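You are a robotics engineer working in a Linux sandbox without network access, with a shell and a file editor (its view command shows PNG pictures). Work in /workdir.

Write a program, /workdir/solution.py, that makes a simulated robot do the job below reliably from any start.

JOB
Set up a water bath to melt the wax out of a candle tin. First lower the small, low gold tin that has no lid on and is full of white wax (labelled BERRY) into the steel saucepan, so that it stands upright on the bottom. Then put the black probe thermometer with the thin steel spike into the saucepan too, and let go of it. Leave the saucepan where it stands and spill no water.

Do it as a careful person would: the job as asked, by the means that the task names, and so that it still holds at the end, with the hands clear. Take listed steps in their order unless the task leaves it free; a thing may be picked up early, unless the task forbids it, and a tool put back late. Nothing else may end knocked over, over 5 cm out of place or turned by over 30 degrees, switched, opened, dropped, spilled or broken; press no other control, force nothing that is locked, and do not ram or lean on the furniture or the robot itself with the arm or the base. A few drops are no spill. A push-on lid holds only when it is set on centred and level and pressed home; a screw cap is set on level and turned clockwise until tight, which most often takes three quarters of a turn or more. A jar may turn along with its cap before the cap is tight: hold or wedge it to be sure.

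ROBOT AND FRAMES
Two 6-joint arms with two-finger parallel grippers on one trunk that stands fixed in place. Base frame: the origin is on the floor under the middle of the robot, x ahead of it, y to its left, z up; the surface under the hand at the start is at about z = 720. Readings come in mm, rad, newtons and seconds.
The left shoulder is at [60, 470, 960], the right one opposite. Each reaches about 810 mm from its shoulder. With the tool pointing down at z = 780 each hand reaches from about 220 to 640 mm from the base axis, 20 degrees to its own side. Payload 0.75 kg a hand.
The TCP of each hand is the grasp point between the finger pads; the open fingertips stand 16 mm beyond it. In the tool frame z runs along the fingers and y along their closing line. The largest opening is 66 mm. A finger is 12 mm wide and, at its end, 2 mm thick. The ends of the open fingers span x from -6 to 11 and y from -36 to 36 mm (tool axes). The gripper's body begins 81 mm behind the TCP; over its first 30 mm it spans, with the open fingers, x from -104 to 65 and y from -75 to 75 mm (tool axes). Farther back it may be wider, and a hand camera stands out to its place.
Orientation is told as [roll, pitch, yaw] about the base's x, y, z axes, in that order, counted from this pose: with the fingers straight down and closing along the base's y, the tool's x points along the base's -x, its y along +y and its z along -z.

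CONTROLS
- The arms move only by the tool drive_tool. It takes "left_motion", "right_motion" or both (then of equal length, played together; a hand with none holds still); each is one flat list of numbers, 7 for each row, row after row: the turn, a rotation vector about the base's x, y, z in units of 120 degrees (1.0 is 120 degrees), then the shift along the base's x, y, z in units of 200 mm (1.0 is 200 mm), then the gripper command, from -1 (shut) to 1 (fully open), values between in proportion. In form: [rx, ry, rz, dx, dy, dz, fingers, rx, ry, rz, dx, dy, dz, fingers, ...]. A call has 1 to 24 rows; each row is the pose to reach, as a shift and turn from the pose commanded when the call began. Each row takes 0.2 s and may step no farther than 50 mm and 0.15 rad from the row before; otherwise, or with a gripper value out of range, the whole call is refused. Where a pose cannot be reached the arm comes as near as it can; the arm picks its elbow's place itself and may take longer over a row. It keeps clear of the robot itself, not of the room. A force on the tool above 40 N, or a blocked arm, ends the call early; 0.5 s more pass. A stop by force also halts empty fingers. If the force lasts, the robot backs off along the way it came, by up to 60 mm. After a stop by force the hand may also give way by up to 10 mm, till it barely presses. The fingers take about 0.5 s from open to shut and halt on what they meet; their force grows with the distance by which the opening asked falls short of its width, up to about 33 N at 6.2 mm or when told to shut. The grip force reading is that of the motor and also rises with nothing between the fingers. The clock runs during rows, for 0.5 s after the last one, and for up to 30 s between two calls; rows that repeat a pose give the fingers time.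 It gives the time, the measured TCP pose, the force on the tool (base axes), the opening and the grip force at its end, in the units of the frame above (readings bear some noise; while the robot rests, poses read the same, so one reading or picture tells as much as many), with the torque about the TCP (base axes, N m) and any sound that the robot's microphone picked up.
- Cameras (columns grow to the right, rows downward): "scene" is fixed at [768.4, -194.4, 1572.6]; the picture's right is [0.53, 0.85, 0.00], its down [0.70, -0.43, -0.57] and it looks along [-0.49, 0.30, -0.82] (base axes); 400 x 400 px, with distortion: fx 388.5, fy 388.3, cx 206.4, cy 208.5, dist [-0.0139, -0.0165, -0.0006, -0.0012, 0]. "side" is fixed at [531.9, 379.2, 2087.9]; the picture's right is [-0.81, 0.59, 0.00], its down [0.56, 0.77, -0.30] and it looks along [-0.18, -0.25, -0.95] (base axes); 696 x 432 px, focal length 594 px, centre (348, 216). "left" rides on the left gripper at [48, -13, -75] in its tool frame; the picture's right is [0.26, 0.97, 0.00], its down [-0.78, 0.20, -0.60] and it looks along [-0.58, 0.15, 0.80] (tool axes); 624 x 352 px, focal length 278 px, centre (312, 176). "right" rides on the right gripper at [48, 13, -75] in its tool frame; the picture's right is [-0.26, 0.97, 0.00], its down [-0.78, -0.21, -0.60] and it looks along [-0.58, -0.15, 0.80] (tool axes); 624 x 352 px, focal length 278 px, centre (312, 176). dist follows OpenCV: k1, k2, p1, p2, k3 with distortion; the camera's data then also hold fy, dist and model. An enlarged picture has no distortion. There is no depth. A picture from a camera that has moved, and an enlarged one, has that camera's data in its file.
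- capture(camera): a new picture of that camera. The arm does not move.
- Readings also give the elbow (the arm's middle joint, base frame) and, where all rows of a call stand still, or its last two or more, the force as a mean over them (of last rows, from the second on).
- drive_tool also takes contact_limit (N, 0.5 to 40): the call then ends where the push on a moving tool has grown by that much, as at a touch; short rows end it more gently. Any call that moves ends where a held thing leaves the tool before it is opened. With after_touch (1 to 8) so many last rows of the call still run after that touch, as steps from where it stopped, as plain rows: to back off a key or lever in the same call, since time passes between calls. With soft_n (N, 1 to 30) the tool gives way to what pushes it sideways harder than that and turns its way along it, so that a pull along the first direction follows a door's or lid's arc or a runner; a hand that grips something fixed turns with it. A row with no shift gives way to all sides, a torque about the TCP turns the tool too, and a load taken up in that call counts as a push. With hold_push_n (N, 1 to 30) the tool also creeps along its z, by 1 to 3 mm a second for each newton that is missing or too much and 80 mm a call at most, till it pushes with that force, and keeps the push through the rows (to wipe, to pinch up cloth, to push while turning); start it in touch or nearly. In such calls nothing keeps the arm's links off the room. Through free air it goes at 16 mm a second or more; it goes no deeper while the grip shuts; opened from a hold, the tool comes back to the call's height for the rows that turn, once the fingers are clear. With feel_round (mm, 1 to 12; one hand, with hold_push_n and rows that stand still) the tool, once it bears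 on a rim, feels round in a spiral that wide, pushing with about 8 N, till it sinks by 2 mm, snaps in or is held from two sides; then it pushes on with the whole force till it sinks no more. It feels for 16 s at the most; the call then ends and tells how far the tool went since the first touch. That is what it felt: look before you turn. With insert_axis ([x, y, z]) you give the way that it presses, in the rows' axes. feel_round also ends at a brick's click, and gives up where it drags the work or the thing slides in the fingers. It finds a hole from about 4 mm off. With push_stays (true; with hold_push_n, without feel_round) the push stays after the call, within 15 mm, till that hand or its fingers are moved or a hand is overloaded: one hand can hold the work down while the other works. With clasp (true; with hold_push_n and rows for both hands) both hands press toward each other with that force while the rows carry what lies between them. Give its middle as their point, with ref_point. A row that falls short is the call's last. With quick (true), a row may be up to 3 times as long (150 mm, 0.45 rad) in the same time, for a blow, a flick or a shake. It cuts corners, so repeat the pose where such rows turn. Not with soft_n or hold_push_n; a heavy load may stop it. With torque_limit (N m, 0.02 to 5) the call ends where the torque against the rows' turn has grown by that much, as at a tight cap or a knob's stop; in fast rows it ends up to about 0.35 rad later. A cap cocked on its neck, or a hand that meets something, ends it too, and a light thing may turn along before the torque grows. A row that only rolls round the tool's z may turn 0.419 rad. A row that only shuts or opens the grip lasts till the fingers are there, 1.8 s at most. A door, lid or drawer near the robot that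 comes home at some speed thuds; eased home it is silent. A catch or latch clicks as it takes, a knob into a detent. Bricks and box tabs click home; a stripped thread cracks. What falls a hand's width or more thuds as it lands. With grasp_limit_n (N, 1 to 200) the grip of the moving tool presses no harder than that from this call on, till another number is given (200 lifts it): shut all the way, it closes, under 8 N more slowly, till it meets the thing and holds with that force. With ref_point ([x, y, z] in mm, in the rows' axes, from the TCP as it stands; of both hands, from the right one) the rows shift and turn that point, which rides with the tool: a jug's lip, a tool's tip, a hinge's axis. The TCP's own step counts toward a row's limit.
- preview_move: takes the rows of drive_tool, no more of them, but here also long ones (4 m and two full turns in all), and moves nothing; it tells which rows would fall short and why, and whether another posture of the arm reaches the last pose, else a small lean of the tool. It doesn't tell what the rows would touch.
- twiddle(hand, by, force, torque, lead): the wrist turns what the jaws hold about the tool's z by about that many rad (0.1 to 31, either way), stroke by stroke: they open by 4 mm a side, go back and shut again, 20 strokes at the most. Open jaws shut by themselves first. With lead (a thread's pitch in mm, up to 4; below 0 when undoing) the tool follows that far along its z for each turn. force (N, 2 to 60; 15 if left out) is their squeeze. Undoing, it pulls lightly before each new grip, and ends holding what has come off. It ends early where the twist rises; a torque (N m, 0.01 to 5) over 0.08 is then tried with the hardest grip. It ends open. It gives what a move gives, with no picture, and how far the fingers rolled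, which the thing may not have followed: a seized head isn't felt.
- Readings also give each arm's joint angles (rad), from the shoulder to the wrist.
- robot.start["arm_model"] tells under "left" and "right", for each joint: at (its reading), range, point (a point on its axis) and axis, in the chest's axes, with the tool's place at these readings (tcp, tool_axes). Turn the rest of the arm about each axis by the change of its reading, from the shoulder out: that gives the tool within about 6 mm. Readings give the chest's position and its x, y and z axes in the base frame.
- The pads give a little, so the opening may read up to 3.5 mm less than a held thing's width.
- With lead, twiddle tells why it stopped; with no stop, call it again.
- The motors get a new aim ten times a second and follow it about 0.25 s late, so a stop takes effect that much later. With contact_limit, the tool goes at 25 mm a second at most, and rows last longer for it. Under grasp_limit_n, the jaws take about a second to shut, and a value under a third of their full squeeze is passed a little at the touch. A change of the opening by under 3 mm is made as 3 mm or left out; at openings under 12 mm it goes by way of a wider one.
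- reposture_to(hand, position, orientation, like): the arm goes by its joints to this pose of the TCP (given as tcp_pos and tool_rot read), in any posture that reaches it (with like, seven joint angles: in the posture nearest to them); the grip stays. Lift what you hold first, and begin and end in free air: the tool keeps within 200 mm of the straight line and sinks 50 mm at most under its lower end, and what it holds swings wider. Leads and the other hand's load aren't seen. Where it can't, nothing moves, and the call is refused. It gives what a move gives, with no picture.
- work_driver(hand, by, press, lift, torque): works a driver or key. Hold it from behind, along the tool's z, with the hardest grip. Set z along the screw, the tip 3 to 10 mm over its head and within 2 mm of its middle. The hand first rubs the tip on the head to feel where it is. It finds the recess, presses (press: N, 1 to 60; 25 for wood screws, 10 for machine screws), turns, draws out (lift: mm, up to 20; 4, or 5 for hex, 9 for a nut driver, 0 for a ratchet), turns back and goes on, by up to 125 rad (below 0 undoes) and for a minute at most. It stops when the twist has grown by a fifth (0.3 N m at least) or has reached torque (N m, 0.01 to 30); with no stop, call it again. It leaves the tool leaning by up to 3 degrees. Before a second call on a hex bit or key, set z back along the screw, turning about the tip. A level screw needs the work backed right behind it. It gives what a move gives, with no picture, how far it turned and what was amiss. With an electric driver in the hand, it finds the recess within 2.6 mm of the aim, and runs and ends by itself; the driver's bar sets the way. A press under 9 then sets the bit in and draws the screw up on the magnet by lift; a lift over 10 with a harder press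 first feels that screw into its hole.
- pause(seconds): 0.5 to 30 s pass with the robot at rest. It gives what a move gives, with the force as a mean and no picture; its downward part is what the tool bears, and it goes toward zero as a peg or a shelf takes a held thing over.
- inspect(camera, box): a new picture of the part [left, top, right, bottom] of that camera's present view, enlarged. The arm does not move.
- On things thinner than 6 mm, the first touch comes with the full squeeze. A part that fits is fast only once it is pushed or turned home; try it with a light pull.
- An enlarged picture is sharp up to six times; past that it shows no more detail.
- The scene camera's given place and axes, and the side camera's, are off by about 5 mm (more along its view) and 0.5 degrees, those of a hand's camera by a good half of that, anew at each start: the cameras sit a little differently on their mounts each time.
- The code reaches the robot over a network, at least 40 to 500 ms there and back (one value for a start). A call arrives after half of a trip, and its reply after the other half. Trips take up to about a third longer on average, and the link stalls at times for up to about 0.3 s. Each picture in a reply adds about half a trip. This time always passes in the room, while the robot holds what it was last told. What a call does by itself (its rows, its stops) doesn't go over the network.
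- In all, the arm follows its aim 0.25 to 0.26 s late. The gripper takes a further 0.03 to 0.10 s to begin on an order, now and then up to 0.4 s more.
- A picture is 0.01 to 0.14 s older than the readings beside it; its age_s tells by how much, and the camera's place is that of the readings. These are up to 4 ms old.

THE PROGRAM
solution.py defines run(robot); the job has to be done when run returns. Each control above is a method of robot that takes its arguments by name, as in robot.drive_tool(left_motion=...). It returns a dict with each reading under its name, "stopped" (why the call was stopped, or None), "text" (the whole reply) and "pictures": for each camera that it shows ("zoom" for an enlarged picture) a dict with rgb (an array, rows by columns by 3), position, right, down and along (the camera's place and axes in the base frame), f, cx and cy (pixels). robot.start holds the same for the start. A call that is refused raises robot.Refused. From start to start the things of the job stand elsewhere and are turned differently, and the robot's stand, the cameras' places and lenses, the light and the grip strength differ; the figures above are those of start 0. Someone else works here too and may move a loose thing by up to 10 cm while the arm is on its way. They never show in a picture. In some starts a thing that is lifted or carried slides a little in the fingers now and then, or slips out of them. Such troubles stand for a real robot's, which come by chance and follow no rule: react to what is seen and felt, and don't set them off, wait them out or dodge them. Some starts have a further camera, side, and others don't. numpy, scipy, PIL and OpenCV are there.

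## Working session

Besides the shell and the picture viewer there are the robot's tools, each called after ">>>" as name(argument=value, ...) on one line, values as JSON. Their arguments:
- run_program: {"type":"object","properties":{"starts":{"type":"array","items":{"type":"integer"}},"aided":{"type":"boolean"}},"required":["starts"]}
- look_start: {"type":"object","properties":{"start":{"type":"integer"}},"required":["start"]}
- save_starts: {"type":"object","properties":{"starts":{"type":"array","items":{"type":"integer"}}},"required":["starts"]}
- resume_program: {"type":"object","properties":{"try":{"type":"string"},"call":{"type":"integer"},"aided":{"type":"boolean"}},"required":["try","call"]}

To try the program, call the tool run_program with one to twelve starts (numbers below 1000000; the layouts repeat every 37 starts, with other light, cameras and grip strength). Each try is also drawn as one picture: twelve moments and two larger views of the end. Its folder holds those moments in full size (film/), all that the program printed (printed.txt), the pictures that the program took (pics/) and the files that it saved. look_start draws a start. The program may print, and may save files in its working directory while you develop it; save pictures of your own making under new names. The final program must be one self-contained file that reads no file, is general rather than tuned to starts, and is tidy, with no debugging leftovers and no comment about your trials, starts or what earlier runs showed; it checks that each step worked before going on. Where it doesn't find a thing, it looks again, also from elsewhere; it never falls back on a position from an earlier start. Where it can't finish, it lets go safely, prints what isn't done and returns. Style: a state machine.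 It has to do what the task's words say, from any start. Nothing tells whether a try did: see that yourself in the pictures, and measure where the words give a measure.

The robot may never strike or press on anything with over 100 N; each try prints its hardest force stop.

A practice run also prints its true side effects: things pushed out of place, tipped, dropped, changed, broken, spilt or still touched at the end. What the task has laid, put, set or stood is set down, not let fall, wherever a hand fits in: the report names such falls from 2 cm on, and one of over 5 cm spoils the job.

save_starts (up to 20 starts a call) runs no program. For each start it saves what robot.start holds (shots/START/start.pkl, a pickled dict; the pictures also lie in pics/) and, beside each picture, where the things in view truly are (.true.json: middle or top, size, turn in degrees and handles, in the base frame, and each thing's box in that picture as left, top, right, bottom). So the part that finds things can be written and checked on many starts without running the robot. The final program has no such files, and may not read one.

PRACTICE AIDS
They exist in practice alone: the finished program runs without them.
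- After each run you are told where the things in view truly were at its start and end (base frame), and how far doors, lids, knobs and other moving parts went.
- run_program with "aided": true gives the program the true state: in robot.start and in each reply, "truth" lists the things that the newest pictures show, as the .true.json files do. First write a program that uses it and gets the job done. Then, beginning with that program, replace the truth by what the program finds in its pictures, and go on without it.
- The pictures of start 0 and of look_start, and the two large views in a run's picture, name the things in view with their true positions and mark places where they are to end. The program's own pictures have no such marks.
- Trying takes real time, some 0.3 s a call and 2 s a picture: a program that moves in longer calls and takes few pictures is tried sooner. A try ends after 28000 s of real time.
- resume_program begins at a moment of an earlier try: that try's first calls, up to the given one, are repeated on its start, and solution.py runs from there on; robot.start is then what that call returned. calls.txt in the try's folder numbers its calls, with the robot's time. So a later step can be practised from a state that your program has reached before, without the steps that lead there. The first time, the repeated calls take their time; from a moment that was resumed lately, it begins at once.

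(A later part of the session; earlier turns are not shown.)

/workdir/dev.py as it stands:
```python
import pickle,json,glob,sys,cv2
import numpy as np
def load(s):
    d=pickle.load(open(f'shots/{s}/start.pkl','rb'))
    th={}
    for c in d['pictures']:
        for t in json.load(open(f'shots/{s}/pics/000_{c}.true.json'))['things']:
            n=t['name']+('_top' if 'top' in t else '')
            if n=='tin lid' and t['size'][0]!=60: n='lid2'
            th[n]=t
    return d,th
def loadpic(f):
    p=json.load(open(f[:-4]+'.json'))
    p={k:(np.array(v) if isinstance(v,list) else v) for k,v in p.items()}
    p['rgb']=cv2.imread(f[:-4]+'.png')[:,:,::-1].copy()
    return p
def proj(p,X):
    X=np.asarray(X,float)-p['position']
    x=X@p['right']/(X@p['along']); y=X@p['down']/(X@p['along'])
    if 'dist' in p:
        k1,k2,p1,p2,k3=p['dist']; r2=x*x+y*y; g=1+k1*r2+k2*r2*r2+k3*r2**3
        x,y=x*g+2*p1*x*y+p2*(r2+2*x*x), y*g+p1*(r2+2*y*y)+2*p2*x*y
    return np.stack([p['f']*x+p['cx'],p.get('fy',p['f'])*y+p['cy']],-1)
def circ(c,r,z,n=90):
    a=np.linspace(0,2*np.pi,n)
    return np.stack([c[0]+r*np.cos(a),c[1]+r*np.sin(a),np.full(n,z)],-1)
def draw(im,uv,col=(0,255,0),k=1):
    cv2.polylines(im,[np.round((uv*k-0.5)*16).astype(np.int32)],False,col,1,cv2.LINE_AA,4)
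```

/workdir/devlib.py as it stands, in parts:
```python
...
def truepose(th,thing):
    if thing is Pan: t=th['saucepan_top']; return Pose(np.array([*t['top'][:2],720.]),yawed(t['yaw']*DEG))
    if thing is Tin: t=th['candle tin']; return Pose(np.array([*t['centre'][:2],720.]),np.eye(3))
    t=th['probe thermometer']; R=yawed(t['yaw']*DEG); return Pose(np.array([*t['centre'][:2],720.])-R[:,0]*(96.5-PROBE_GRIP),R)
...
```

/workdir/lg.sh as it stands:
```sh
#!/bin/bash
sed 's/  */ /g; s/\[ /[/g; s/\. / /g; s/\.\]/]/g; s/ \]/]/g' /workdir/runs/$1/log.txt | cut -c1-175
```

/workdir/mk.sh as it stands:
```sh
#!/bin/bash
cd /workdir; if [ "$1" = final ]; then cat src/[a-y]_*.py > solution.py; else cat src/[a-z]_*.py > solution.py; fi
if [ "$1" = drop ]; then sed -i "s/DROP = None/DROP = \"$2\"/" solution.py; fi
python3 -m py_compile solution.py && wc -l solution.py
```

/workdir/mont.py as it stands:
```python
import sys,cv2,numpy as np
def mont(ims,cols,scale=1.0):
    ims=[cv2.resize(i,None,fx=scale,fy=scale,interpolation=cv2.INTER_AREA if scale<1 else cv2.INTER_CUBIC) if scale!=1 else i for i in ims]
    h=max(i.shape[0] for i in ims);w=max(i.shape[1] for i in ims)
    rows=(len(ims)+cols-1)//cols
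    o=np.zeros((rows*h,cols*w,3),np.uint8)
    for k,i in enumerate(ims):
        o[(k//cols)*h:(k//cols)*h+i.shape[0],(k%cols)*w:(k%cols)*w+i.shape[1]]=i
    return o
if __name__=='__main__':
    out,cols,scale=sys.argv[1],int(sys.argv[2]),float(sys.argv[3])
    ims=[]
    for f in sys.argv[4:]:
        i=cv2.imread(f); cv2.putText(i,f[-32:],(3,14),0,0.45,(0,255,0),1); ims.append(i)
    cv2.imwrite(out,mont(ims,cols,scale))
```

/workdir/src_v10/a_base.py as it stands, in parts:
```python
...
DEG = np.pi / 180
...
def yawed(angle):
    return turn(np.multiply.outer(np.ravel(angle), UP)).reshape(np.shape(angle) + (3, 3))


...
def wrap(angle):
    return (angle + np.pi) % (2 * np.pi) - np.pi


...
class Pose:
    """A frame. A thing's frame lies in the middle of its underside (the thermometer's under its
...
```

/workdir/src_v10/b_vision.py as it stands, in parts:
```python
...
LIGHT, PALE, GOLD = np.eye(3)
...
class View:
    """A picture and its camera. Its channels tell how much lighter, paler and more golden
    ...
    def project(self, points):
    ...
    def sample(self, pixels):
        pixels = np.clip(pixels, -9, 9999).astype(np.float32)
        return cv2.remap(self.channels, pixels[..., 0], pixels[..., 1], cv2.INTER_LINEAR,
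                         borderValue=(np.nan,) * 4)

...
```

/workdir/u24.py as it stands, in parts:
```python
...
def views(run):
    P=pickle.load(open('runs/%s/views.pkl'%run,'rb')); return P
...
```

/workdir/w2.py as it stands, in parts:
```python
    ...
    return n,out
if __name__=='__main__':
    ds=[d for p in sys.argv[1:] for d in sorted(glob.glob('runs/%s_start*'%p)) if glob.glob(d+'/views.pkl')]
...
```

```bash
cd /workdir && cat src/b_vision.py
```

```text
# ---------------------------------------------------------------- pictures

LIGHT, PALE, GOLD = np.eye(3)


def camera_of(picture):
    return Pose(np.array(picture["position"], float),
                np.array([picture["right"], picture["down"], picture["along"]], float).T)


class View:
    """A picture and its camera. Its channels tell how much lighter, paler and more golden
    (below zero: redder) than the wooden top each pixel is; hidden pixels are NaN."""

    def __init__(self, picture, camera=None, hidden=()):
        self.camera = camera or camera_of(picture)
        self.focal = np.array([picture["f"], picture.get("fy", picture["f"])], float)
        self.centre = np.array([picture["cx"], picture["cy"]], float) - 0.5
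        self.dist = picture.get("dist")
        log = np.log(cv2.GaussianBlur(np.asarray(picture["rgb"], np.float32), (0, 0), 0.7) + 20)
        pale = log[..., 2] - log[..., 0]
        self.channels = np.dstack([log.mean(2), pale, log[..., 1] - log[..., 0] - 0.47 * pale])
        warm = pale < -0.3
        self.channels -= (np.median(self.channels[warm], axis=0) if warm.mean() > 0.1
                          else np.median(self.channels, axis=(0, 1)) + 0.5 * LIGHT - 0.7 * PALE)
        for solid in hidden:
            self.hide(solid)

    def project(self, points):
        q = self.camera.local(points)
        xy = q[..., :2] / np.maximum(q[..., 2:], 1.0)
        if self.dist is not None:
            k1, k2, p1, p2, k3 = self.dist
            x, y = xy[..., 0], xy[..., 1]
            r2 = np.minimum(x * x + y * y, 1.0)
            gain = 1 + r2 * (k1 + r2 * (k2 + r2 * k3))
            xy = np.stack([x * gain + 2 * p1 * x * y + p2 * (r2 + 2 * x * x),
                           y * gain + p1 * (r2 + 2 * y * y) + 2 * p2 * x * y], -1)
        return xy * self.focal + self.centre

    def hide(self, solid):
        hull = cv2.convexHull(np.round(np.clip(self.project(solid), -9999, 9999)).astype(np.int32))
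        mask = cv2.fillConvexPoly(np.zeros(self.channels.shape[:2], np.uint8), hull, 1)
        self.channels[mask > 0] = np.nan

    def sample(self, pixels):
        pixels = np.clip(pixels, -9, 9999).astype(np.float32)
        return cv2.remap(self.channels, pixels[..., 0], pixels[..., 1], cv2.INTER_LINEAR,
                         borderValue=(np.nan,) * 4)

    def share_in_view(self, points):
        return np.isfinite(self.sample(self.project(points)[None])).mean()

    def redness(self, points, blur=1):
        """How red the picture is at these points, or within about blur pixels across."""
        red = cv2.dilate(np.nan_to_num(-self.channels @ GOLD).clip(0, 0.3), np.ones((blur, blur)))
        cells = np.clip(np.round(self.project(points)).astype(int) + 1, 0, np.add(red.shape[::-1], 1))
        return np.pad(red, 1)[cells[..., 1], cells[..., 0]]

    def from_above(self, middle, half, step):
        """The picture laid on the level plane through middle: the points and their channels."""
        points = np.pad(square_grid(half, step), ((0, 0), (0, 0), (0, 1))) + middle
        return points, self.sample(self.project(points))


def square_grid(half, step):
    ticks = np.arange(-int(half / step), int(half / step) + 1) * float(step)
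    return np.stack(np.meshgrid(ticks, ticks, indexing="ij"), -1)


def ramp(values, low, high):
    """-1 at low, +1 at high, and 0 where nothing is seen."""
    return np.nan_to_num(np.clip(2 * (values - low) / (high - low) - 1, -1, 1)).astype(np.float32)


def foreign(channels):
    """+1 where a pixel is not bare wood, -1 where it is."""
    return np.maximum(ramp(channels @ PALE, 0.12, 0.4), ramp(-channels @ LIGHT, 0.35, 0.8))


def contrast(image, inside, outside=None):
    """For each place, the image's mean over one pattern less that over another."""
    kernel = inside / inside.sum() - (0 if outside is None else outside / outside.sum())
    return cv2.filter2D(image, -1, kernel.astype(np.float32), borderType=cv2.BORDER_CONSTANT)


def peaks(score, count, apart):
    score = score.copy()
    for _ in range(count):
        i, j = np.unravel_index(np.argmax(score), score.shape)
        yield i, j
        score[max(i - apart, 0):i + apart, max(j - apart, 0):j + apart] = -9


def edge_group(points, inward, channel, width=1.0):
    """Points of an edge, across which the channel rises going inward, over at least width."""
    return np.hstack([points, np.broadcast_to(inward, points.shape),
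                      np.tile(np.append(channel, width), (len(points), 1))])


def round_edge(radius, height, channel, width=1.0, count=60):
    return edge_group(circle(radius, height, count), -circle(1.0, 0, count), channel, width)


def outline(corners, eye, channel, width, count):
    """Evenly spaced points on the outline that a convex solid shows to an eye."""
    along = unit(corners.mean(0) - eye)
    right = unit(np.cross(along, AHEAD))
    flat = (corners - eye) @ np.array([right, np.cross(along, right)]).T / ((corners - eye) @ along)[:, None]
    hull = cv2.convexHull(flat.astype(np.float32), returnPoints=False).ravel()
    hull = corners[np.append(hull, hull[0])]
    sides = np.diff(hull, axis=0)
    run = np.cumsum(np.append(0, np.linalg.norm(np.cross(sides, along), axis=1)))
    at = (np.arange(count) + 0.5) * run[-1] / count
    k = np.searchsorted(run, at) - 1
    points = hull[k] + sides[k] * ((at - run[k]) / np.diff(run)[k])[:, None]
    return edge_group(points, unit(np.cross(points - eye, sides[k])), channel, width)


def crossing_radius(eye, points, height):
    """How far from a thing's axis the lines of sight to these points cross that height."""
    t = (height - eye[2]) / (points[:, 2] - eye[2])
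    return np.linalg.norm((eye + t[:, None] * (points[:, :3] - eye))[:, :2], axis=1)


def find_steps(view, pixels, normals, channel, reach, width):
    """The strongest rise of each edge's channel along its normal: offset in pixels and height."""
    span = int(np.ceil(2 * max(reach, 2.0)))
    half = np.clip(np.round(2 * width), 3, 16).astype(int)[:, None]
    pad = span + half.max()
    offsets = np.arange(-pad, pad + 1) * 0.5
    profile = view.sample(pixels[:, None] + offsets[None, :, None] * normals[:, None])
    profile[..., 1] = np.minimum(profile[..., 1], 0.6)
    profile = np.einsum("ntc,nc->nt", profile, channel)
    sums, gaps = np.cumsum(np.nan_to_num(profile), 1), np.cumsum(np.isnan(profile), 1)
    rows, at = np.arange(len(pixels))[:, None], np.arange(pad - span, pad + span + 1)[None]
    before = np.maximum(at - half - 1, 0)
    rise = (sums[rows, at + half] - sums[rows, at] - sums[rows, at - 1] + sums[rows, before]) / half
    rise[gaps[rows, at + half] > gaps[rows, before]] = np.nan
    seen = np.isfinite(rise[:, span - 2:span + 3]).all(1)
    rise = np.nan_to_num(rise)
    best = np.clip(np.argmax(rise * (1 - 0.4 * np.linspace(-1, 1, 2 * span + 1) ** 2), 1), 1, 2 * span - 1)
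    a, b, c = (rise[rows[:, 0], best + k] for k in (-1, 0, 1))
    return 0.5 * (best - span + np.clip(0.5 * (a - c) / np.minimum(a - 2 * b + c, -1e-6), -1, 1)), b, seen


@dataclass
class Fit:
    pose: Pose
    support: float               # the share of the edges in view that were found
    seen: float                  # the share of the edges that were in view
    stray: np.ndarray            # how far it is shifted and turned from its start, in units of the spread
    look: type = None            # the description of the thing that it matches

    def merit(self):
        return self.support + 0.3 * self.seen - 0.004 * self.stray @ self.stray

    def found(self):
        return self.support * self.seen


def fit_edges(view, edges, start, spread, reaches):
    """Move a model from start till its edges lie on the picture's. spread is how far it may
    be off along and about its own axes, reaches how far each round searches."""
    def posed(x):
        return start @ Pose(x[:3] * spread[:3], turn(x[3:] * spread[3:]))

    def misses(x):
        return np.sum((view.project(posed(x).points(points)) - pixels) * normals, 1) - offsets

    spread, x = np.asarray(spread, float), np.zeros(6)
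    for reach in reaches:
        pose = posed(x)
        model = edges(pose.local(view.camera.at))
        points = model[:, :3]
        pixels = view.project(pose.points(points))
        normals = unit(view.project(pose.points(points + 0.1 * model[:, 3:6])) - pixels)
        scale = view.focal[0] / np.median(view.camera.local(pose.points(points))[:, 2].clip(20))
        offsets, rise, seen = find_steps(view, pixels, normals, model[:, 6:9], reach * scale, model[:, 9] * scale)
        strength = np.clip((rise - 0.03) / 0.05, 0, 1) * seen
        noise = max(0.7, 0.15 * scale, reach * scale / 4)
        for _ in range(4):
            miss = misses(x)
            slope = np.stack([(misses(x + d) - miss) / 1e-3 for d in np.eye(6) * 1e-3], 1)
            weight = strength / (noise ** 2 + miss ** 2)
            x = x - np.linalg.solve(slope.T @ (slope * weight[:, None]) + np.eye(6), slope.T @ (weight * miss) + x)
    found = strength * (np.abs(misses(x)) < max(1.2, 0.5 * scale * reaches[-1]))
    return Fit(posed(x), found.sum() / max(seen.sum(), 1), seen.mean(), x)


class Thing:
    """How a thing looks: rough places for it in a view, and the edges of its model as an eye sees them."""

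    @classmethod
    def models(cls):
        return [cls.edges]

    @staticmethod
    def other_side():
        return None

    @staticmethod
    def plausible(view, fit):
        return True

    @staticmethod
    def variants(pose):
        return [pose]

    @staticmethod
    def spread(height, tilt):
        """For fit_edges, of a thing that stands level, given the doubt in the camera's height and tilt."""
        return [15, 15, height, tilt, tilt, 0]

    @staticmethod
    def is_aloft(pose):
        return False

    @classmethod
    def levelled(cls, pose):
        if cls.is_aloft(pose):
            return pose
        return Pose(pose.points(cls.middle * UP) - cls.middle * UP, yawed(pose.yaw))


class Pan(Thing):
    name, size, middle = "saucepan", 135.0, 85.0
    reaches, least_support = (14, 10, 6, 4, 3), 0.4

    @staticmethod
    def candidates(view, near, half, count):
        points, channels = view.from_above(near + (PAN_RIM - 2) * UP, half + 110, 3)
        steel, r = ramp(channels @ PALE, 0.15, 0.45), np.linalg.norm(square_grid(112, 3), axis=-1)
        around = (r > 99) & (r < 112)
        score = contrast(steel, r < 90, around) + contrast(steel, (r > 80) & (r < 94), around)
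        return [Pose(points[k] - (PAN_RIM - 2) * UP, np.eye(3)) for k in peaks(score, count, 20)]

    @staticmethod
    def edges(eye):
        water = round_edge(82.0, 15.0, 0.5 * LIGHT, 2.0)
        return np.vstack([round_edge(PAN_OUTER, PAN_RIM - 2, PALE, 3.0, 120),
                          water[crossing_radius(eye, water, PAN_RIM) < 80]])

    @staticmethod
    def plausible(view, fit):
        """A short piece of its rim is like many another edge, so it has to match well."""
        return fit.support > 0.65 - 0.25 * fit.seen

    @staticmethod
    def solids(spare):
        return [drum(PAN_OUTER + spare, PAN_RIM), Pan.handle(spare)]

    @staticmethod
    def handle(spare):
        return list(product((PAN_OUTER - 10, HANDLE_END + spare), (-17 - spare, 17 + spare), (65, PAN_RIM + 5)))

    @staticmethod
    def with_handle(view, pose):
        """The pose turned to the handle: a narrow strip off the rim that is unlike the wood beside it."""
        angles = np.arange(180) * 2 * DEG
        strip = np.array([[[r, y, 75.0 + 0.06 * (r - 100)] for r in range(106, 235, 4)]
                          for y in (-34, -27, -7, 0, 7, 27, 34)], float)
        points = pose.at + np.einsum("aij,yrj->ayri", yawed(angles), strip)
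        channels = view.sample(view.project(points.reshape(180, -1, 3))).reshape(points.shape)
        unlike = np.nan_to_num(np.minimum(np.abs(channels @ LIGHT) + np.abs(channels @ PALE), 0.7), nan=0.3)
        rough = np.nan_to_num(np.minimum(np.abs(np.diff(channels[:, 2:5] @ LIGHT, axis=2)), 0.3))
        score = unlike[:, 2:5].mean((1, 2)) - 0.7 * unlike[:, [0, 1, 5, 6]].mean((1, 2)) + 3 * rough.mean((1, 2))
        return Pose(pose.at, yawed(angles[np.argmax(score)]))


class Tin(Thing):
    name, size, middle = "candle tin", 70.0, 30.0
    reaches, least_support = (5, 3, 2, 1.5, 1.2), 0.6

    @staticmethod
    def candidates(view, near, half, count):
        points, channels = view.from_above(near + 30 * UP, half + 36, 1.5)
        wax = np.minimum(ramp(channels @ PALE, 0.1, 0.4), ramp(channels @ LIGHT, -0.9, -0.5))
        metal = np.maximum(ramp(channels @ GOLD, 0.0, 0.1), ramp(-channels @ PALE, -0.2, 0.2))
        r = np.linalg.norm(square_grid(36, 1.5), axis=-1)
        score = contrast(wax, r < 20) + contrast(metal, (r > 26) & (r < 31))
        return [Pose(points[k] - 30 * UP, np.eye(3)) for k in peaks(score, count, 20)]

    @staticmethod
    def edges(eye):
        rim, lip, wax = (round_edge(28.65, TIN_HEIGHT, 1.5 * GOLD, 0.7), round_edge(27.65, TIN_HEIGHT, PALE),
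                         round_edge(28.7, WAX_LEVEL, PALE))
        return np.vstack([rim[crossing_radius(eye, rim, WAX_LEVEL) > 29.8],
                          lip[crossing_radius(eye, lip, WAX_LEVEL) < 27.4],
                          wax[crossing_radius(eye, wax, TIN_HEIGHT) < 27.2]])

    @staticmethod
    def plausible(view, fit):
        """It shows white wax where a lid would be golden."""
        wax = np.vstack([circle(radius, WAX_LEVEL, 12) for radius in (8, 14, 20)])
        golden = view.sample(view.project(fit.pose.points(wax))[None])[0] @ GOLD
        return np.sum(golden > 0.07) <= np.sum(golden < 0.07)

    @staticmethod
    def solids(spare):
        return [drum(TIN_RADIUS + spare, TIN_HEIGHT)]


class Probe(Thing):
    name, size, middle = "thermometer", 160.0, 10.0
    reaches, least_support = (5, 3, 2, 1.5, 1.2), 0.66
    REAR = np.array([-PROBE_GRIP, 0, PROBE_AXIS])
    TIP = np.array([PROBE_LENGTH - PROBE_GRIP, 0, PROBE_AXIS])
    RINGS, BUTTONS = (11.7, 68.2), (20.6, 58.0)
    FLAT, ON_SIDE = np.array([[1, 10.5, PROBE_AXIS], [1, PROBE_AXIS, 10.5]])     # what BODY is scaled by
    BODY = np.vstack([np.roll(circle(share, along, 24), 1, 1)
                      for along, share in ((0, 0.72), (3.5, 0.97), (8, 1), (70, 1), (74, 0.85), (80, 0.35))])

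    @staticmethod
    def candidates(view, near, half, count):
        points, channels = view.from_above(near + 10 * UP, half + 110, 2)
        body = ramp(channels @ PALE, 0.15, 0.45) + 0.3 * ramp(-channels @ LIGHT, 0.3, 0.9)
        red = np.nan_to_num(np.clip(-channels @ GOLD, 0, 0.3)).astype(np.float32)
        steel = np.nan_to_num(np.clip(channels @ PALE, 0, 0.6)).astype(np.float32)
        grid, angles, scores = square_grid(120, 2), np.arange(60) * 6 * DEG, []
        for angle in angles:
            s = grid @ [np.cos(angle), np.sin(angle)] + PROBE_GRIP
            w = np.abs(grid @ [-np.sin(angle), np.cos(angle)])
            core, along = (s > 1) & (s < 78) & (w < 8), (s > 90) & (s < 160)
            around = (s > -16) & (s < 96) & (w < 19) & ((w > 13) | (s < -3) | ((s > 81) & (w > 6)))
            scores.append(contrast(body, core, around) + 5 * contrast(red, core)
                          + 4 * contrast(steel, along & (w < 3.5), along & (w > 5) & (w < 11)))
        best = np.argmax(scores, 0)
        return [Pose(points[k] - 10 * UP, yawed(angles[best[k]])) for k in peaks(np.max(scores, 0), count, 25)]

    @staticmethod
    def variants(pose):
        """Its body is much alike from either end, and a small error in height slides it along."""
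        turned = Pose(pose.points([80 - 2 * PROBE_GRIP, 0, 0]), pose.axes @ yawed(np.pi))
        return [p.shifted(s * p.axes[:, 0]) for p in (pose, turned) for s in (0, -5, 5, -10, 10)]

    @staticmethod
    def spread(height, tilt):
        return [15, 15, height, 0, tilt, 0.1]

    @staticmethod
    def contour(eye, girth=FLAT):
        return outline(Probe.REAR + Probe.BODY * girth, eye, 0.5 * (PALE - LIGHT), 1.5, 40)

    @staticmethod
    def spike(eye, gleam):
        side = unit(np.cross(AHEAD, eye - Probe.REAR))
        axis = Probe.REAR + np.linspace(92, 188, 14)[:, None] * AHEAD
        return np.vstack([edge_group(axis + 1.7 * out, -out, 0.7 * PALE + gleam * LIGHT) for out in (side, -side)])

    @staticmethod
    def rings(eye, girth=FLAT):
        facing = np.arctan2(eye[2] - PROBE_AXIS, eye[1]) + np.linspace(-0.6, 0.6, 5)
        arc = Probe.REAR + np.stack([0 * facing, np.cos(facing), np.sin(facing)], -1) * (girth - 0.2)
        return np.vstack([edge_group(arc + (ring + 0.9 * sign) * AHEAD, -sign * AHEAD, -GOLD, 0.7)
                          for ring in Probe.RINGS for sign in (1, -1)])

    @staticmethod
    def face(roll=0.0):
        """The grey panel and the two red buttons."""
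        groups = [round_edge(3.2, 9.0, -GOLD, 1.0, 8) + np.pad(s * AHEAD, (0, 7)) for s in Probe.BUTTONS]
        for sign in (1, -1):
            side = np.linspace([18, 6.3 * sign, 8.5], [61, 6.3 * sign, 8.5], 6)
            end = np.linspace([39.3 + 23.7 * sign, -4.5, 8.5], [39.3 + 23.7 * sign, 4.5, 8.5], 3)
            groups += [edge_group(side, -sign * ACROSS, 0.3 * LIGHT, 0.5),
                       edge_group(end, -sign * AHEAD, 0.3 * LIGHT, 0.5)]
        edges = np.vstack(groups)
        edges[:, :6] = edges[:, :6] @ np.kron(np.eye(2), turn(roll * AHEAD).T)
        return edges + np.pad(Probe.REAR, (0, 7))

    @staticmethod
    def edges(eye):
        return np.vstack([Probe.contour(eye), Probe.spike(eye, 0.3), Probe.rings(eye), Probe.face()])

    @staticmethod
    def other_side():
        return ProbeRolled

    @staticmethod
    def solids(spare):
        return [Probe.REAR + list(product((-spare, end + spare), (-y - spare, y + spare), (-z, z)))
                for end, y, z in ((PROBE_BODY, 10.5, PROBE_AXIS), (PROBE_LENGTH, 2, 2))]

    @staticmethod
    def shows_buttons(view, pose):
        spots = [[s + ds, y, 9] for s in Probe.BUTTONS for ds in (-2, 0, 2) for y in (-3, 0, 3)]
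        return view.redness(pose.points(Probe.REAR + spots)).max() > 0.2

    @staticmethod
    def is_aloft(pose):
        return abs(pose.axes[2, 0]) > 0.25


class ProbeAloft(Probe):
    """The thermometer off the table. Against the pan its outline is faint, and its spike dark or bright."""
    least_support = 0.5

    @staticmethod
    def edges(eye, gleam=0.3, roll=0.0):
        return np.vstack([Probe.spike(eye, gleam), Probe.rings(eye), Probe.face(roll)])

    @classmethod
    def models(cls):
        return [partial(cls.edges, gleam=gleam) for gleam in (0.3, -0.3)]

    @staticmethod
    def variants(pose):
        return [pose.shifted(pose.axes @ (x, y, 0)) for x, y in ((0, 0), (-6, 0), (6, 0), (0, -6), (0, 6))]


class ProbeLeaning(ProbeAloft):
    """The thermometer on the pan's rim, where it may roll part of the way over."""

    @classmethod
    def models(cls):
        return [partial(edges, roll=roll) for edges in super().models() for roll in np.linspace(-0.9, 0.9, 5)]

    @staticmethod
    def likeliest(view, poses, count):
        """Of many poses, those that are not seen end on and have both rings on red pixels."""
        marks = Probe.REAR + [[s, y, z] for s in Probe.RINGS for y, z in ((-6, 6.8), (0, 8.3), (6, 6.8))]
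        red = view.redness(poses.points(marks), 3).reshape(-1, 2, 3).mean(2).min(1)
        red[np.abs(np.sum(unit(poses.at - view.camera.at) * poses.axes[..., 0], -1)) > 0.85] = 0
        return [poses[k] for k in np.argsort(-red)[:count] if red[k] > 0.07]


class ProbeRolled(ProbeAloft):
    """The thermometer as it may lie after a fall: face down, or on its side."""
    least_support = 0.42

    @staticmethod
    def edges(eye, gleam=0.3, girth=Probe.FLAT):
        return np.vstack([Probe.contour(eye, girth), Probe.spike(eye, gleam), Probe.rings(eye, girth)])

    @classmethod
    def models(cls):
        return [partial(edges, girth=girth) for edges in super().models() for girth in (cls.FLAT, cls.ON_SIDE)]

    @staticmethod
    def other_side():
        return None

    @staticmethod
    def plausible(view, fit):
        tops = [[s, 0, z] for s in Probe.RINGS for z in (8.3, 10.3)]
        ringed = view.redness(fit.pose.points(Probe.REAR + tops), 3).max() > 0.08
        return fit.support > 0.8 - 0.4 * fit.seen and ringed and not Probe.shows_buttons(view, fit.pose)


def best_fit(view, thing, starts, spread, least_seen=0.25, slack=0.0):
    """The best of the fits from these starting poses, or None if none is borne out by the picture.
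    With slack, a weaker match will do: for a thing that was there a moment ago."""
    while thing:
        fits = [fit_edges(view, edges, start, spread, thing.reaches) for edges in thing.models() for start in starts]
        fits = [fit for fit in fits if fit.seen > least_seen and fit.support > thing.least_support - slack
                and np.abs(fit.stray[:3]).max() < 3.2 and thing.plausible(view, fit)]
        if fits:
            return replace(max(fits, key=Fit.merit), look=thing)
        thing = thing.other_side()
    return None


def better(fit, rival):
    """The fit, unless its rival is clearly better, and not just for having less in view. Either may be None."""
    if fit is None or rival is None:
        return fit or rival
    return rival if rival.merit() > fit.merit() + 0.08 and rival.found() > fit.found() else fit


def locate(view, thing, near, half, spread, count=2):
    """The fit of a thing that stands within about half of near, or None."""
    for rough in thing.candidates(view, near, half, count):
        fit = best_fit(view, thing, thing.variants(rough), spread)
        if fit:
            return fit
    return None


def finger_solids(opening):
    """Corners of the two fingers in the tool frame, with a little to spare."""
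    corners = np.array([[10, -0.3, 17.6], [-2.6, -0.3, 17.6], [8.5, 5, 17], [22.2, 32, -50],
                        [-27, 6.2, -50], [-27, 32, -50], [22.2, 6.2, -50], [-2.6, 5, 17]])
    return [(corners + [0, opening / 2, 0]) * [1, sign, 1] for sign in (1, -1)]


def finger_edges(opening):
    groups = []
    for sign in (1, -1):
        for a, b, inward, count in (((7.71, 4.37, 16), (13.51, 16.04, -12), (-1, 0, 0), 14),
                                    ((9.3, 0.31, 16.71), (-1.85, 0.31, 16.91), (0, 0, -1), 6),
                                    ((-1.85, 0.31, 16.91), (-20.62, 5.49, -35), (1, 0, 0), 14)):
            line = np.linspace(a, b, 100)[np.linspace(12, 88, count).astype(int)] + [0, opening / 2, 0]
            groups.append(np.hstack([line, np.tile(unit(np.subtract(b, a)), (count, 1)), np.tile(inward, (count, 1))])
                          * np.tile([1, sign, 1], 3))
    return np.vstack(groups)


def true_mount(picture, nominal, opening):
    """Where a hand's camera sits in the tool frame, from the outline of the fingers in its picture."""
    view, model = View(picture, nominal), finger_edges(opening)

    def edges(eye):
        normal = unit(np.cross(model[:, 3:6], model[:, :3] - eye))
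        normal *= np.sign(np.sum(normal * model[:, 6:], 1))[:, None]
        return edge_group(model[:, :3], normal, 0.3 * (PALE - LIGHT), 0.4)

    about_camera = Pose(nominal.at, np.eye(3))
    fit = fit_edges(view, lambda eye: edges(eye + nominal.at) - np.pad(nominal.at, (0, 7)), about_camera,
                    [2.5, 2.5, 2.5] + [0.2 * DEG] * 3, (7, 5, 3, 2, 1, 0.7))
    return about_camera @ fit.pose.inverse() @ nominal if fit.support > 0.5 else None
```

```bash
cd /workdir && ./mk.sh
```

```text
1635 solution.py
```

>>> run_program(starts=[169])

```text
start 169: the program ran to its end; ended at 436 s after 349 calls; force stops 1, the hardest at 40 N; side effects: none; picture: runs/038_start169/film.png
truly, at the start (base frame, mm): candle tin middle [401.0, -42.0, 738.0], turned 165.0 degrees; saucepan top [314.0, 120.0, 726.0], turned 92.0 degrees; probe thermometer middle [357.0, -145.0, 728.0], turned -156.0 degrees; saucepan middle [312.0, 192.0, 763.0], turned 92.0 degrees; crumpled tissue middle [505.0, 24.0, 729.0], its own corners [[478.0, 60.0, 726.0], [484.0, -3.0, 720.0], [532.0, -6.0, 720.0], [526.0, 49.0, 721.0]], 61% lying open; lighter middle [594.0, 68.0, 726.0], turned -60.0 degrees; black pen middle [652.0, 210.0, 725.0], turned 111.0 degrees; lighter button middle [617.0, 40.0, 726.0], slid to -0.0 (shut 0.0, open 4.0); tin lid middle [300.0, -300.0, 726.0], turned -90.0 degrees; tin lid middle [721.0, 175.0, 769.0], turned -96.0 degrees; wooden stick middle [686.0, 28.0, 765.0], turned -148.0 degrees; bottle cap middle [722.0, 104.0, 772.0], turned -105.0 degrees; plastic bowl middle [678.0, 25.0, 742.0], turned -90.0 degrees; candle tin middle [721.0, 175.0, 747.0], turned -96.0 degrees; oil bottle middle [722.0, 104.0,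 749.0], turned -105.0 degrees; bottle cap middle [751.0, 222.0, 772.0], turned -82.0 degrees
truly, at the end (base frame, mm): candle tin middle [329.0, 145.0, 744.0], turned -107.0 degrees; saucepan top [314.0, 120.0, 726.0], turned 92.0 degrees; probe thermometer middle [300.0, 116.0, 773.0], turned -43.0 degrees; saucepan middle [312.0, 192.0, 763.0], turned 92.0 degrees; tin lid middle [300.0, -300.0, 726.0], turned -90.0 degrees; spoon middle [490.0, -485.0, 729.0], turned 6.0 degrees; fresh tissue middle [479.0, -600.0, 721.0], its own corners [[430.0, -545.0, 721.0], [420.0, -644.0, 720.0], [523.0, -655.0, 720.0], [532.0, -556.0, 720.0]], 100% lying open; notebook cover middle [538.0, -340.0, 726.0], turned to -0.0 degrees (shut 0.0, open 178.0); notebook middle [538.0, -340.0, 723.0], turned -76.0 degrees; gas knob middle [493.0, 558.0, 644.0], turned to -0.0 degrees (shut 0.0, open -120.0)
truly, parts that move: lighter button slides from 0 (shut) to 4 (open) mm: -0 at the start, -0 to -0 on the way, -0 at the end; thermometer hold button slides from 0 (shut) to 1 (open) mm: -0 at the start, -0 to -0 on the way, -0 at the end; thermometer power button slides from 0 (shut) to 1 (open) mm: -0 at the start, -0 to -0 on the way, -0 at the end; notebook cover turns from 0 (shut) to 178 (open) degrees: -0 at the start, -0 to -0 on the way, -0 at the end; scale power button slides from 0 (shut) to 1 (open) mm: -0 at the start, -0 to -0 on the way, -0 at the end; scale tare button slides from 0 (shut) to 1 (open) mm: -0 at the start, -0 to -0 on the way, -0 at the end; scale light button slides from 0 (shut) to 1 (open) mm: -0 at the start, -0 to -0 on the way, -0 at the end; gas knob turns from 0 (shut) to -120 (open) degrees: -0 at the start, -0 to -0 on the way,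 -0 at the end
The thermometer is not in the fingers; looking for it again.
Done: the tin stands in the saucepan and the thermometer leans in it.
t436 surveys 13 approaches 10 grasps 5 search search search search search search search search search search search put_back lost recover search
```

```bash
cd /workdir && cp final_v4.py solution.py; ./lg.sh 038_start169 | grep -v ' cmd ' | cut -c1-120 | head -60
```

```text
== survey t0
 fit o004 sauce ok sup 0.78 seen 1.00 [303.4 120.4 720] d [0.4 -2.6 0] n [0 0] yaw 0
 fit o005 candl ok sup 0.93 seen 0.35 [390.3 -40.3 720] d [-5.7 16.7 0] n [0 0] yaw 0
 fit o006 therm ok sup 0.80 seen 1.00 [398.7 -119.5 720] d [-1.3 0.5 0] n [0 0] yaw -156
== plan t0
== view_pan t7 left candle tin cost 13.1 src [390.3 -40.3 720] hold [0.9 0 26.1] [0 -10 0] place [294.4 104.8 726] -120 
 fit o008 sauce ok sup 0.84 seen 0.77 [313.1 117.3 722] d [9.7 -3.1 2] n [0.5 -0.1] yaw -62
== plan t9 left candle tin cost 13.1 src [390.3 -40.3 720] hold [0.9 0 26.1] [0 -10 0] place [294.4 104.8 726] -120 skew
== approach t13 right candle tin cost 14.1 src [390.3 -40.3 720] hold [3 0.8 25.8] [-4 0 0] place [280 -40 720] 90 skew 
 fit o009 candl NO sup 0.95 seen 0.22 [405.3 -46.8 717.7] d [15 -6.5 -2.3] n [0 0] yaw 90
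 fit o009 candl NO sup 0.95 seen 0.22 [405.3 -46.8 718] d [6 2.5 -2] n [0 0] yaw 0
 fit o009 candl NO sup 0.19 seen 0.25 [317.3 84.9 720.8] d [-1 0.7 0.8] n [0 0] yaw 0
== search t18 right candle tin cost 14.1 src [390.3 -40.3 720] hold [3 0.8 25.8] [-4 0 0] place [280 -40 720] 90 skew [0
== survey t23 right candle tin cost 14.1 src [390.3 -40.3 720] hold [3 0.8 25.8] [-4 0 0] place [280 -40 720] 90 skew [0
 fit o011 candl NO sup 0.02 seen 1.00 [510.7 315.2 720] d [0.7 -1.3 0] n [0 0] yaw 0
 fit o012 candl NO sup 0.00 seen 0.93 [552 318 720] d [0 0 0] n [0 0] yaw 0
 fit o013 candl NO sup 0.00 seen 0.83 [37.5 310.5 720] d [0 0 0] n [0 0] yaw 0
 fit o014 candl NO sup 0.05 seen 0.93 [700.3 -80.7 720] d [1.3 7.8 0] n [0 0] yaw 0
 fit o015 candl ok sup 0.96 seen 0.32 [390.5 -40.7 720] d [6.5 2.8 0] n [0 0] yaw 0
== plan t23 right candle tin cost 14.1 src [390.3 -40.3 720] hold [3 0.8 25.8] [-4 0 0] place [280 -40 720] 90 skew [0 0
== approach t23 right candle tin cost 14.6 src [390.5 -40.7 720] hold [3 0.8 25.8] [-4 0 0] place [280 -40 720] 90 skew 
 fit o017 candl NO sup 0.95 seen 0.24 [404.9 -45.6 715.8] d [14.4 -4.9 -4.2] n [0 0] yaw 90
 fit o017 candl NO sup 0.23 seen 0.31 [315.5 85.7 721.6] d [0 0.3 1.6] n [0 0] yaw 0
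 fit o017 candl NO sup 0.95 seen 0.24 [404.9 -45.6 715.9] d [5.4 4.1 -4.1] n [0 0] yaw 0
== search t31 right candle tin cost 14.6 src [390.5 -40.7 720] hold [3 0.8 25.8] [-4 0 0] place [280 -40 720] 90 skew [0
== survey t35 right candle tin cost 14.6 src [390.5 -40.7 720] hold [3 0.8 25.8] [-4 0 0] place [280 -40 720] 90 skew [0
 fit o019 candl NO sup 0.03 seen 1.00 [512.9 315.3 720] d [1.4 -1.2 0] n [0 0] yaw 0
 fit o020 candl NO sup 0.01 seen 1.00 [542.6 320.2 720] d [-9.4 2.2 0] n [0 0] yaw 0
 fit o021 candl NO sup 0.00 seen 0.83 [37.5 310.5 720] d [0 0 0] n [0 0] yaw 0
 fit o022 candl NO sup 0.05 seen 0.95 [700.2 -81.2 720] d [1.2 7.3 0] n [0 0] yaw 0
 fit o024 candl NO sup 0.22 seen 1.00 [741 176.8 720] d [-0 -0.2 0] n [0 0] yaw 0
 fit o025 candl NO sup 0.19 seen 0.39 [602.5 -281.5 720] d [1 -5.5 0] n [0 0] yaw 0
 fit o026 candl NO sup 0.12 seen 1.00 [557.3 -227.3 720] d [-6.7 -2.3 0] n [0 0] yaw 0
 fit o027 candl NO sup 0.21 seen 1.00 [741 176.7 720] d [-0 -0.3 0] n [0 0] yaw 0
== search t35 right candle tin cost 14.6 src [390.5 -40.7 720] hold [3 0.8 25.8] [-4 0 0] place [280 -40 720] 90 skew [0
 fit o028 candl NO sup 0.33 seen 1.00 [546.6 -235.8 710.2] d [18.6 2.7 -9.8] n [-2.9 -7.5] yaw -0
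 fit o028 candl NO sup 0.23 seen 1.00 [484.5 -304.4 719.3] d [4.5 -2.9 -0.7] n [4.4 -1.2] yaw 0
 fit o028 candl NO sup 0.19 seen 1.00 [462.4 -366.6 727.1] d [0.4 6.9 7.1] n [-1.3 4.1] yaw 0
 fit o029 candl NO sup 0.26 seen 1.00 [585.4 -293 719.8] d [1.9 -3.5 -0.2] n [1.7 3.5] yaw -0
 fit o029 candl NO sup 0.31 seen 1.00 [594.2 -341.1 724.5] d [-2.8 -0.6 4.5] n [5.2 7.7] yaw -0
 fit o029 candl NO sup 0.33 seen 0.67 [673 -235.5 724.5] d [-2 -3 4.5] n [-3.6 3.7] yaw 0
 fit o030 candl NO sup 0.56 seen 0.39 [609.7 -277.4 721.3] d [-2.3 -3.9 1.3] n [-7.3 -0.5] yaw -0
 fit o030 candl NO sup 0.38 seen 0.64 [559.5 -220.1 727.5] d [-7.5 6.9 7.5] n [4.5 -9] yaw 0
 fit o030 candl NO sup 0.18 seen 1.00 [697.3 -192.7 723.7] d [-4.7 10.3 3.7] n [0.3 0.3] yaw -0
 fit o031 candl ok sup 0.99 seen 0.30 [403.1 -41.6 723.7] d [-0.4 0.9 3.7] n [-2.6 3.2] yaw 0
== survey t49 right candle tin cost 14.6 src [390.5 -40.7 720] hold [3 0.8 25.8] [-4 0 0] place [280 -40 720] 90 skew [0
== plan t49 right candle tin cost 14.6 src [390.5 -40.7 720] hold [3 0.8 25.8] [-4 0 0] place [280 -40 720] 90 skew [0 0
== approach t53 left candle tin cost 14.4 src [401.7 -40 723.6] hold [0.9 0 26.1] [0 -10 0] place [332.9 116.9 728.6] 0 
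 fit o034 candl NO sup 0.00 seen 0.00 [401.7 -40 723.6] d [0 0 0] n [0 0] yaw -60
 fit o034 candl NO sup 0.14 seen 0.73 [483.3 19.4 729.7] d [-2.5 6.9 6.1] n [0 0] yaw 0
 fit o034 candl NO sup 0.21 seen 0.50 [548.9 -63.1 726.8] d [1.6 14.4 3.2] n [0 0] yaw 0
== search t59 left candle tin cost 14.4 src [401.7 -40 723.6] hold [0.9 0 26.1] [0 -10 0] place [332.9 116.9 728.6] 0 sk
== survey t64 left candle tin cost 14.4 src [401.7 -40 723.6] hold [0.9 0 26.1] [0 -10 0] place [332.9 116.9 728.6] 0 sk
 fit o036 candl NO sup 0.03 seen 1.00 [507.8 315.1 720] d [-2.2 0.1 0] n [0 0] yaw 0
 fit o037 candl NO sup 0.00 seen 0.93 [552 318 720] d [0 0 0] n [0 0] yaw 0
 fit o038 candl NO sup 0.00 seen 0.83 [37.5 310.5 720] d [0 0 0] n [0 0] yaw 0
 fit o039 candl NO sup 0.05 seen 0.91 [700.3 -80.6 720] d [1.3 7.9 0] n [0 0] yaw 0
 fit o041 candl NO sup 0.20 seen 1.00 [740.9 176.6 720] d [-0.1 -0.4 0] n [0 0] yaw 0
 fit o042 candl NO sup 0.19 seen 0.39 [602.6 -281.5 720] d [2.6 -5.5 0] n [0 0] yaw 0
 fit o043 candl NO sup 0.13 seen 1.00 [557 -227.3 720] d [-7 -2.3 0] n [0 0] yaw 0
```

```bash
cd /workdir && cat devlib.py | head -40; ls runs/038_start169 | grep -v '^o' | tr '\n' ' '; ls shots | wc -l; python3 - <<'E'
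import cv2,numpy as np
ims=[cv2.imread('runs/038_start169/o%03d.jpg'%n) for n in (3,7,8)]
ims=[cv2.resize(i,(int(i.shape[1]*330/i.shape[0]),330)) for i in ims]
cv2.imwrite('v/h169.png',np.hstack(ims))
E
```

```text
import pickle,glob,cv2,numpy as np,time
from dev import load,loadpic
from mont import mont
np.set_printoptions(precision=1,suppress=True,linewidth=170)
src=''.join(open(f).read() for f in sorted(glob.glob('/workdir/src/[a-y]_*.py')))
exec(compile(src,'src','exec'))
def overlay(pic,view,thing,pose,col=(0,255,0),im=None):
    im=np.ascontiguousarray(pic['rgb'][:,:,::-1]).copy() if im is None else im
    m=thing.edges(pose.local(view.camera.at))
    for u in view.project(pose.points(m[:,:3])):
        if np.all(np.abs(u)<5000): cv2.circle(im,tuple(np.round(u*16).astype(int)),12,col,-1,cv2.LINE_AA,4)
    return im
def truepose(th,thing):
    if thing is Pan: t=th['saucepan_top']; return Pose(np.array([*t['top'][:2],720.]),yawed(t['yaw']*DEG))
    if thing is Tin: t=th['candle tin']; return Pose(np.array([*t['centre'][:2],720.]),np.eye(3))
    t=th['probe thermometer']; R=yawed(t['yaw']*DEG); return Pose(np.array([*t['centre'][:2],720.])-R[:,0]*(96.5-PROBE_GRIP),R)
def tdict(L):
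    th={}
    for t in L:
        n=t['name']+('_top' if 'top' in t else '')
        th[n]=t
    return th
def getview(P,n):
    pic,at,ax,hid=P['views'][n-1]; return View(pic,Pose(at,ax),hid),pic
def rawview(run,name,opening=66.0):
    """hand picture of a clean run, with the mount calibrated; tilt is not corrected"""
    side=name.split('_')[1]; pic=loadpic('/workdir/runs/%s/pics/%s.png'%(run,name)); sg=1 if side=='right' else -1
    nom=Pose(np.array([48,13*sg,-75.]),np.array([[-0.26*sg,0.97,0],[-0.78,-0.205*sg,-0.6],[-0.58,-0.15*sg,0.8]]).T); u,_,vt=np.linalg.svd(nom.axes); nom.axes=u@vt
    m=true_mount(loadpic('/workdir/runs/%s/pics/000_%s.png'%(run,side)),nom,66.0)
    tool=camera_of(pic)@nom.inverse()
    return View(pic,tool@m,[tool.points(s) for s in finger_solids(opening)]),pic,tool,m
def level(view,tool,m,fit):
    e=np.cross(UP,fit.pose.axes[:,2]); t=Pose(tool.at,turn(-e)@tool.axes); view.camera=t@m
    return Pose(tool.at+turn(-e)@(fit.pose.at-tool.at),np.eye(3))
calls.txt film film.png log.txt pics printed.txt solution.py views.pkl 27
```

View /workdir/v/h169.png

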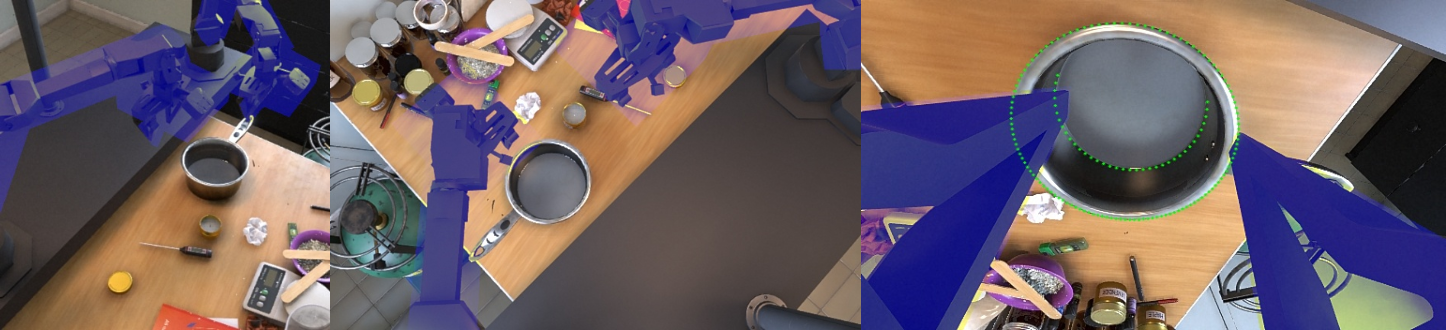

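```bash
cd /workdir && ls shots | tr '\n' ' '; cat dev.py | head -30; ls runs/*/views.pkl | wc -l; python3 -c "
import os
have={int(s)%37 for s in os.listdir('shots') if s.isdigit()}; print([k for k in range(37) if k not in have])"
```

```text
0 1 10 11 12 13 14 15 16 17 18 19 2 20 21 22 23 24 25 26 3 4 5 6 7 8 9 import pickle,json,glob,sys,cv2
import numpy as np
def load(s):
    d=pickle.load(open(f'shots/{s}/start.pkl','rb'))
    th={}
    for c in d['pictures']:
        for t in json.load(open(f'shots/{s}/pics/000_{c}.true.json'))['things']:
            n=t['name']+('_top' if 'top' in t else '')
            if n=='tin lid' and t['size'][0]!=60: n='lid2'
            th[n]=t
    return d,th
def loadpic(f):
    p=json.load(open(f[:-4]+'.json'))
    p={k:(np.array(v) if isinstance(v,list) else v) for k,v in p.items()}
    p['rgb']=cv2.imread(f[:-4]+'.png')[:,:,::-1].copy()
    return p
def proj(p,X):
    X=np.asarray(X,float)-p['position']
    x=X@p['right']/(X@p['along']); y=X@p['down']/(X@p['along'])
    if 'dist' in p:
        k1,k2,p1,p2,k3=p['dist']; r2=x*x+y*y; g=1+k1*r2+k2*r2*r2+k3*r2**3
        x,y=x*g+2*p1*x*y+p2*(r2+2*x*x), y*g+p1*(r2+2*y*y)+2*p2*x*y
    return np.stack([p['f']*x+p['cx'],p.get('fy',p['f'])*y+p['cy']],-1)
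def circ(c,r,z,n=90):
    a=np.linspace(0,2*np.pi,n)
    return np.stack([c[0]+r*np.cos(a),c[1]+r*np.sin(a),np.full(n,z)],-1)
def draw(im,uv,col=(0,255,0),k=1):
    cv2.polylines(im,[np.round((uv*k-0.5)*16).astype(np.int32)],False,col,1,cv2.LINE_AA,4)
167
[27, 28, 29, 30, 31, 32, 33, 34, 35, 36]
```

>>> save_starts(starts=[27,28,29,30,31,32,33,34,35,36,169])

```text
shots/27: start.pkl, pics/000_scene.true.json, pics/000_right.true.json, pics/000_left.true.json, pics/000_side.true.json
shots/28: start.pkl, pics/000_scene.true.json, pics/000_right.true.json, pics/000_left.true.json, pics/000_side.true.json
shots/29: start.pkl, pics/000_scene.true.json, pics/000_right.true.json, pics/000_left.true.json, pics/000_side.true.json
shots/30: start.pkl, pics/000_scene.true.json, pics/000_right.true.json, pics/000_left.true.json, pics/000_side.true.json
shots/31: start.pkl, pics/000_scene.true.json, pics/000_right.true.json, pics/000_left.true.json, pics/000_side.true.json
shots/32: start.pkl, pics/000_scene.true.json, pics/000_right.true.json, pics/000_left.true.json, pics/000_side.true.json
shots/33: start.pkl, pics/000_scene.true.json, pics/000_right.true.json, pics/000_left.true.json, pics/000_side.true.json
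shots/34: start.pkl, pics/000_scene.true.json, pics/000_right.true.json, pics/000_left.true.json, pics/000_side.true.json
shots/35: start.pkl, pics/000_scene.true.json, pics/000_right.true.json, pics/000_left.true.json, pics/000_side.true.json
shots/36: start.pkl, pics/000_scene.true.json, pics/000_right.true.json, pics/000_left.true.json, pics/000_side.true.json
shots/169: start.pkl, pics/000_scene.true.json, pics/000_right.true.json, pics/000_left.true.json, pics/000_side.true.json
```

```bash
cd /workdir && cat > x2.py <<'E'
from devlib import *
# dataset for the handle: first views of every dev run, with the layout's true pan
T={k:truepose(load(k)[1],Pan) for k in range(37)}
print('169 vs 21',truepose(load(169)[1],Pan).at,T[21].at,T[21].yaw/DEG)
D={}
for f in sorted(glob.glob('runs/*/views.pkl')):
    s=int(f.split('start')[1].split('/')[0]) if 'start' in f else None
    try: P=pickle.load(open(f,'rb')); V=P['views']; C=P['calls']
    except Exception: continue
    c=[c for c in C if c[1]=='Pan' and c[5]]
    if s is None or not c or V[2][0]['rgb'].shape[:2]!=(400,400): continue
    side=[v for v in V[:12] if v[0]['rgb'].shape[:2]==(432,696)]
    hand=[(V[k[0]-1],k[4]) for k in c if V[k[0]-1][0]['rgb'].shape[:2]==(352,624)][:1]
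    D[s]=dict(scene=V[2],zoom=V[c[0][0]-1],side=side[0] if side else None,at=c[0][4][0],yaw=T[s%37].yaw,true=T[s%37].at,hand=hand[0] if hand else None)
pickle.dump(D,open('handles.pkl','wb'))
print(len(D),'with side',sum(d['side'] is not None for d in D.values()),'far',[(s,np.round(d['at']-d['true'])) for s,d in D.items() if np.linalg.norm(d['at']-d['true'])>25])
E
python3 x2.py; cat > x3.py <<'E'
from devlib import *
D=pickle.load(open('handles.pkl','rb'))
def mk(v): return View(v[0],Pose(v[1],v[2]),v[3])
angles=np.arange(180)*2*DEG
def old(view,at):
    strip=np.array([[[r,y,75.0+0.06*(r-100)] for r in range(106,235,4)] for y in (-34,-27,-7,0,7,27,34)],float)
    points=at+np.einsum("aij,yrj->ayri",yawed(angles),strip)
    channels=view.sample(view.project(points.reshape(180,-1,3))).reshape(points.shape)
    unlike=np.nan_to_num(np.minimum(np.abs(channels@LIGHT)+np.abs(channels@PALE),0.7),nan=0.3)
    rough=np.nan_to_num(np.minimum(np.abs(np.diff(channels[:,2:5]@LIGHT,axis=2)),0.3))
    return unlike[:,2:5].mean((1,2))-0.7*unlike[:,[0,1,5,6]].mean((1,2))+3*rough.mean((1,2))
def report(name,f):
    out=[]
    for s,d in D.items():
        sc=f(d)
        if sc is None: continue
        off=np.abs(wrap(angles-d['yaw']))/DEG
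        out.append((sc[off<6].max()-sc[off>14].max(),s,off[sc.argmax()],sc[off<6].max()))
    out.sort(); m=np.array(out)
    print(name,len(out),'median margin %.2f peak %.2f err95 %.0f'%(np.median(m[:,0]),np.median(m[:,3]),np.percentile(m[:,2],95)),'worst',' '.join('%d(L%d):%.2f'%(s,s%37,g) for g,s,o,p in out[:9]))
if __name__=='__main__':
    report('old scene',lambda d:old(mk(d['scene']),d['at']))
    report('old side',lambda d:d['side'] and old(mk(d['side']),d['at']))
    # a rectified picture of the handle
    ims=[]
    for s in (169,140,141,142,143,144):
      for cam in ('scene','side'):
        d=D[s]
        if not d[cam]: continue
        v=mk(d[cam]); g=np.array([[[r,y,75+0.06*(r-100)] for r in np.arange(70,270,.7)] for y in np.arange(-45,45,.7)])
        u=v.project(Pose(d['at'],yawed(d['yaw'])).points(g.reshape(-1,3))).reshape(*g.shape[:2],2).astype(np.float32)
        ims.append(cv2.remap(d[cam][0]['rgb'][:,:,::-1].copy(),u[...,0],u[...,1],cv2.INTER_CUBIC))
    ims+=[ims[0]*0]*(-len(ims)%4); cv2.imwrite('v/hh.png',np.vstack([np.hstack(ims[i:i+4]) for i in range(0,len(ims),4)]))
E
python3 x3.py
```

```text
169 vs 21 [314. 120. 720.] [314. 120. 720.] 92.0
145 with side 141 far [(47, array([ 16., -21.,   0.]))]
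old scene 145 median margin 0.34 peak 0.78 err95 120 worst 46(L9):-0.53 77(L3):-0.49 143(L32):-0.35 74(L0):-0.33 11(L11):-0.23 83(L9):-0.21 169(L21):-0.15 62(L25):-0.10 153(L5):-0.05
old side 141 median margin 0.29 peak 0.80 err95 163 worst 155(L7):-0.49 111(L0):-0.48 75(L1):-0.47 3(L3):-0.47 92(L18):-0.45 114(L3):-0.45 100(L26):-0.43 136(L25):-0.40 106(L32):-0.40
```

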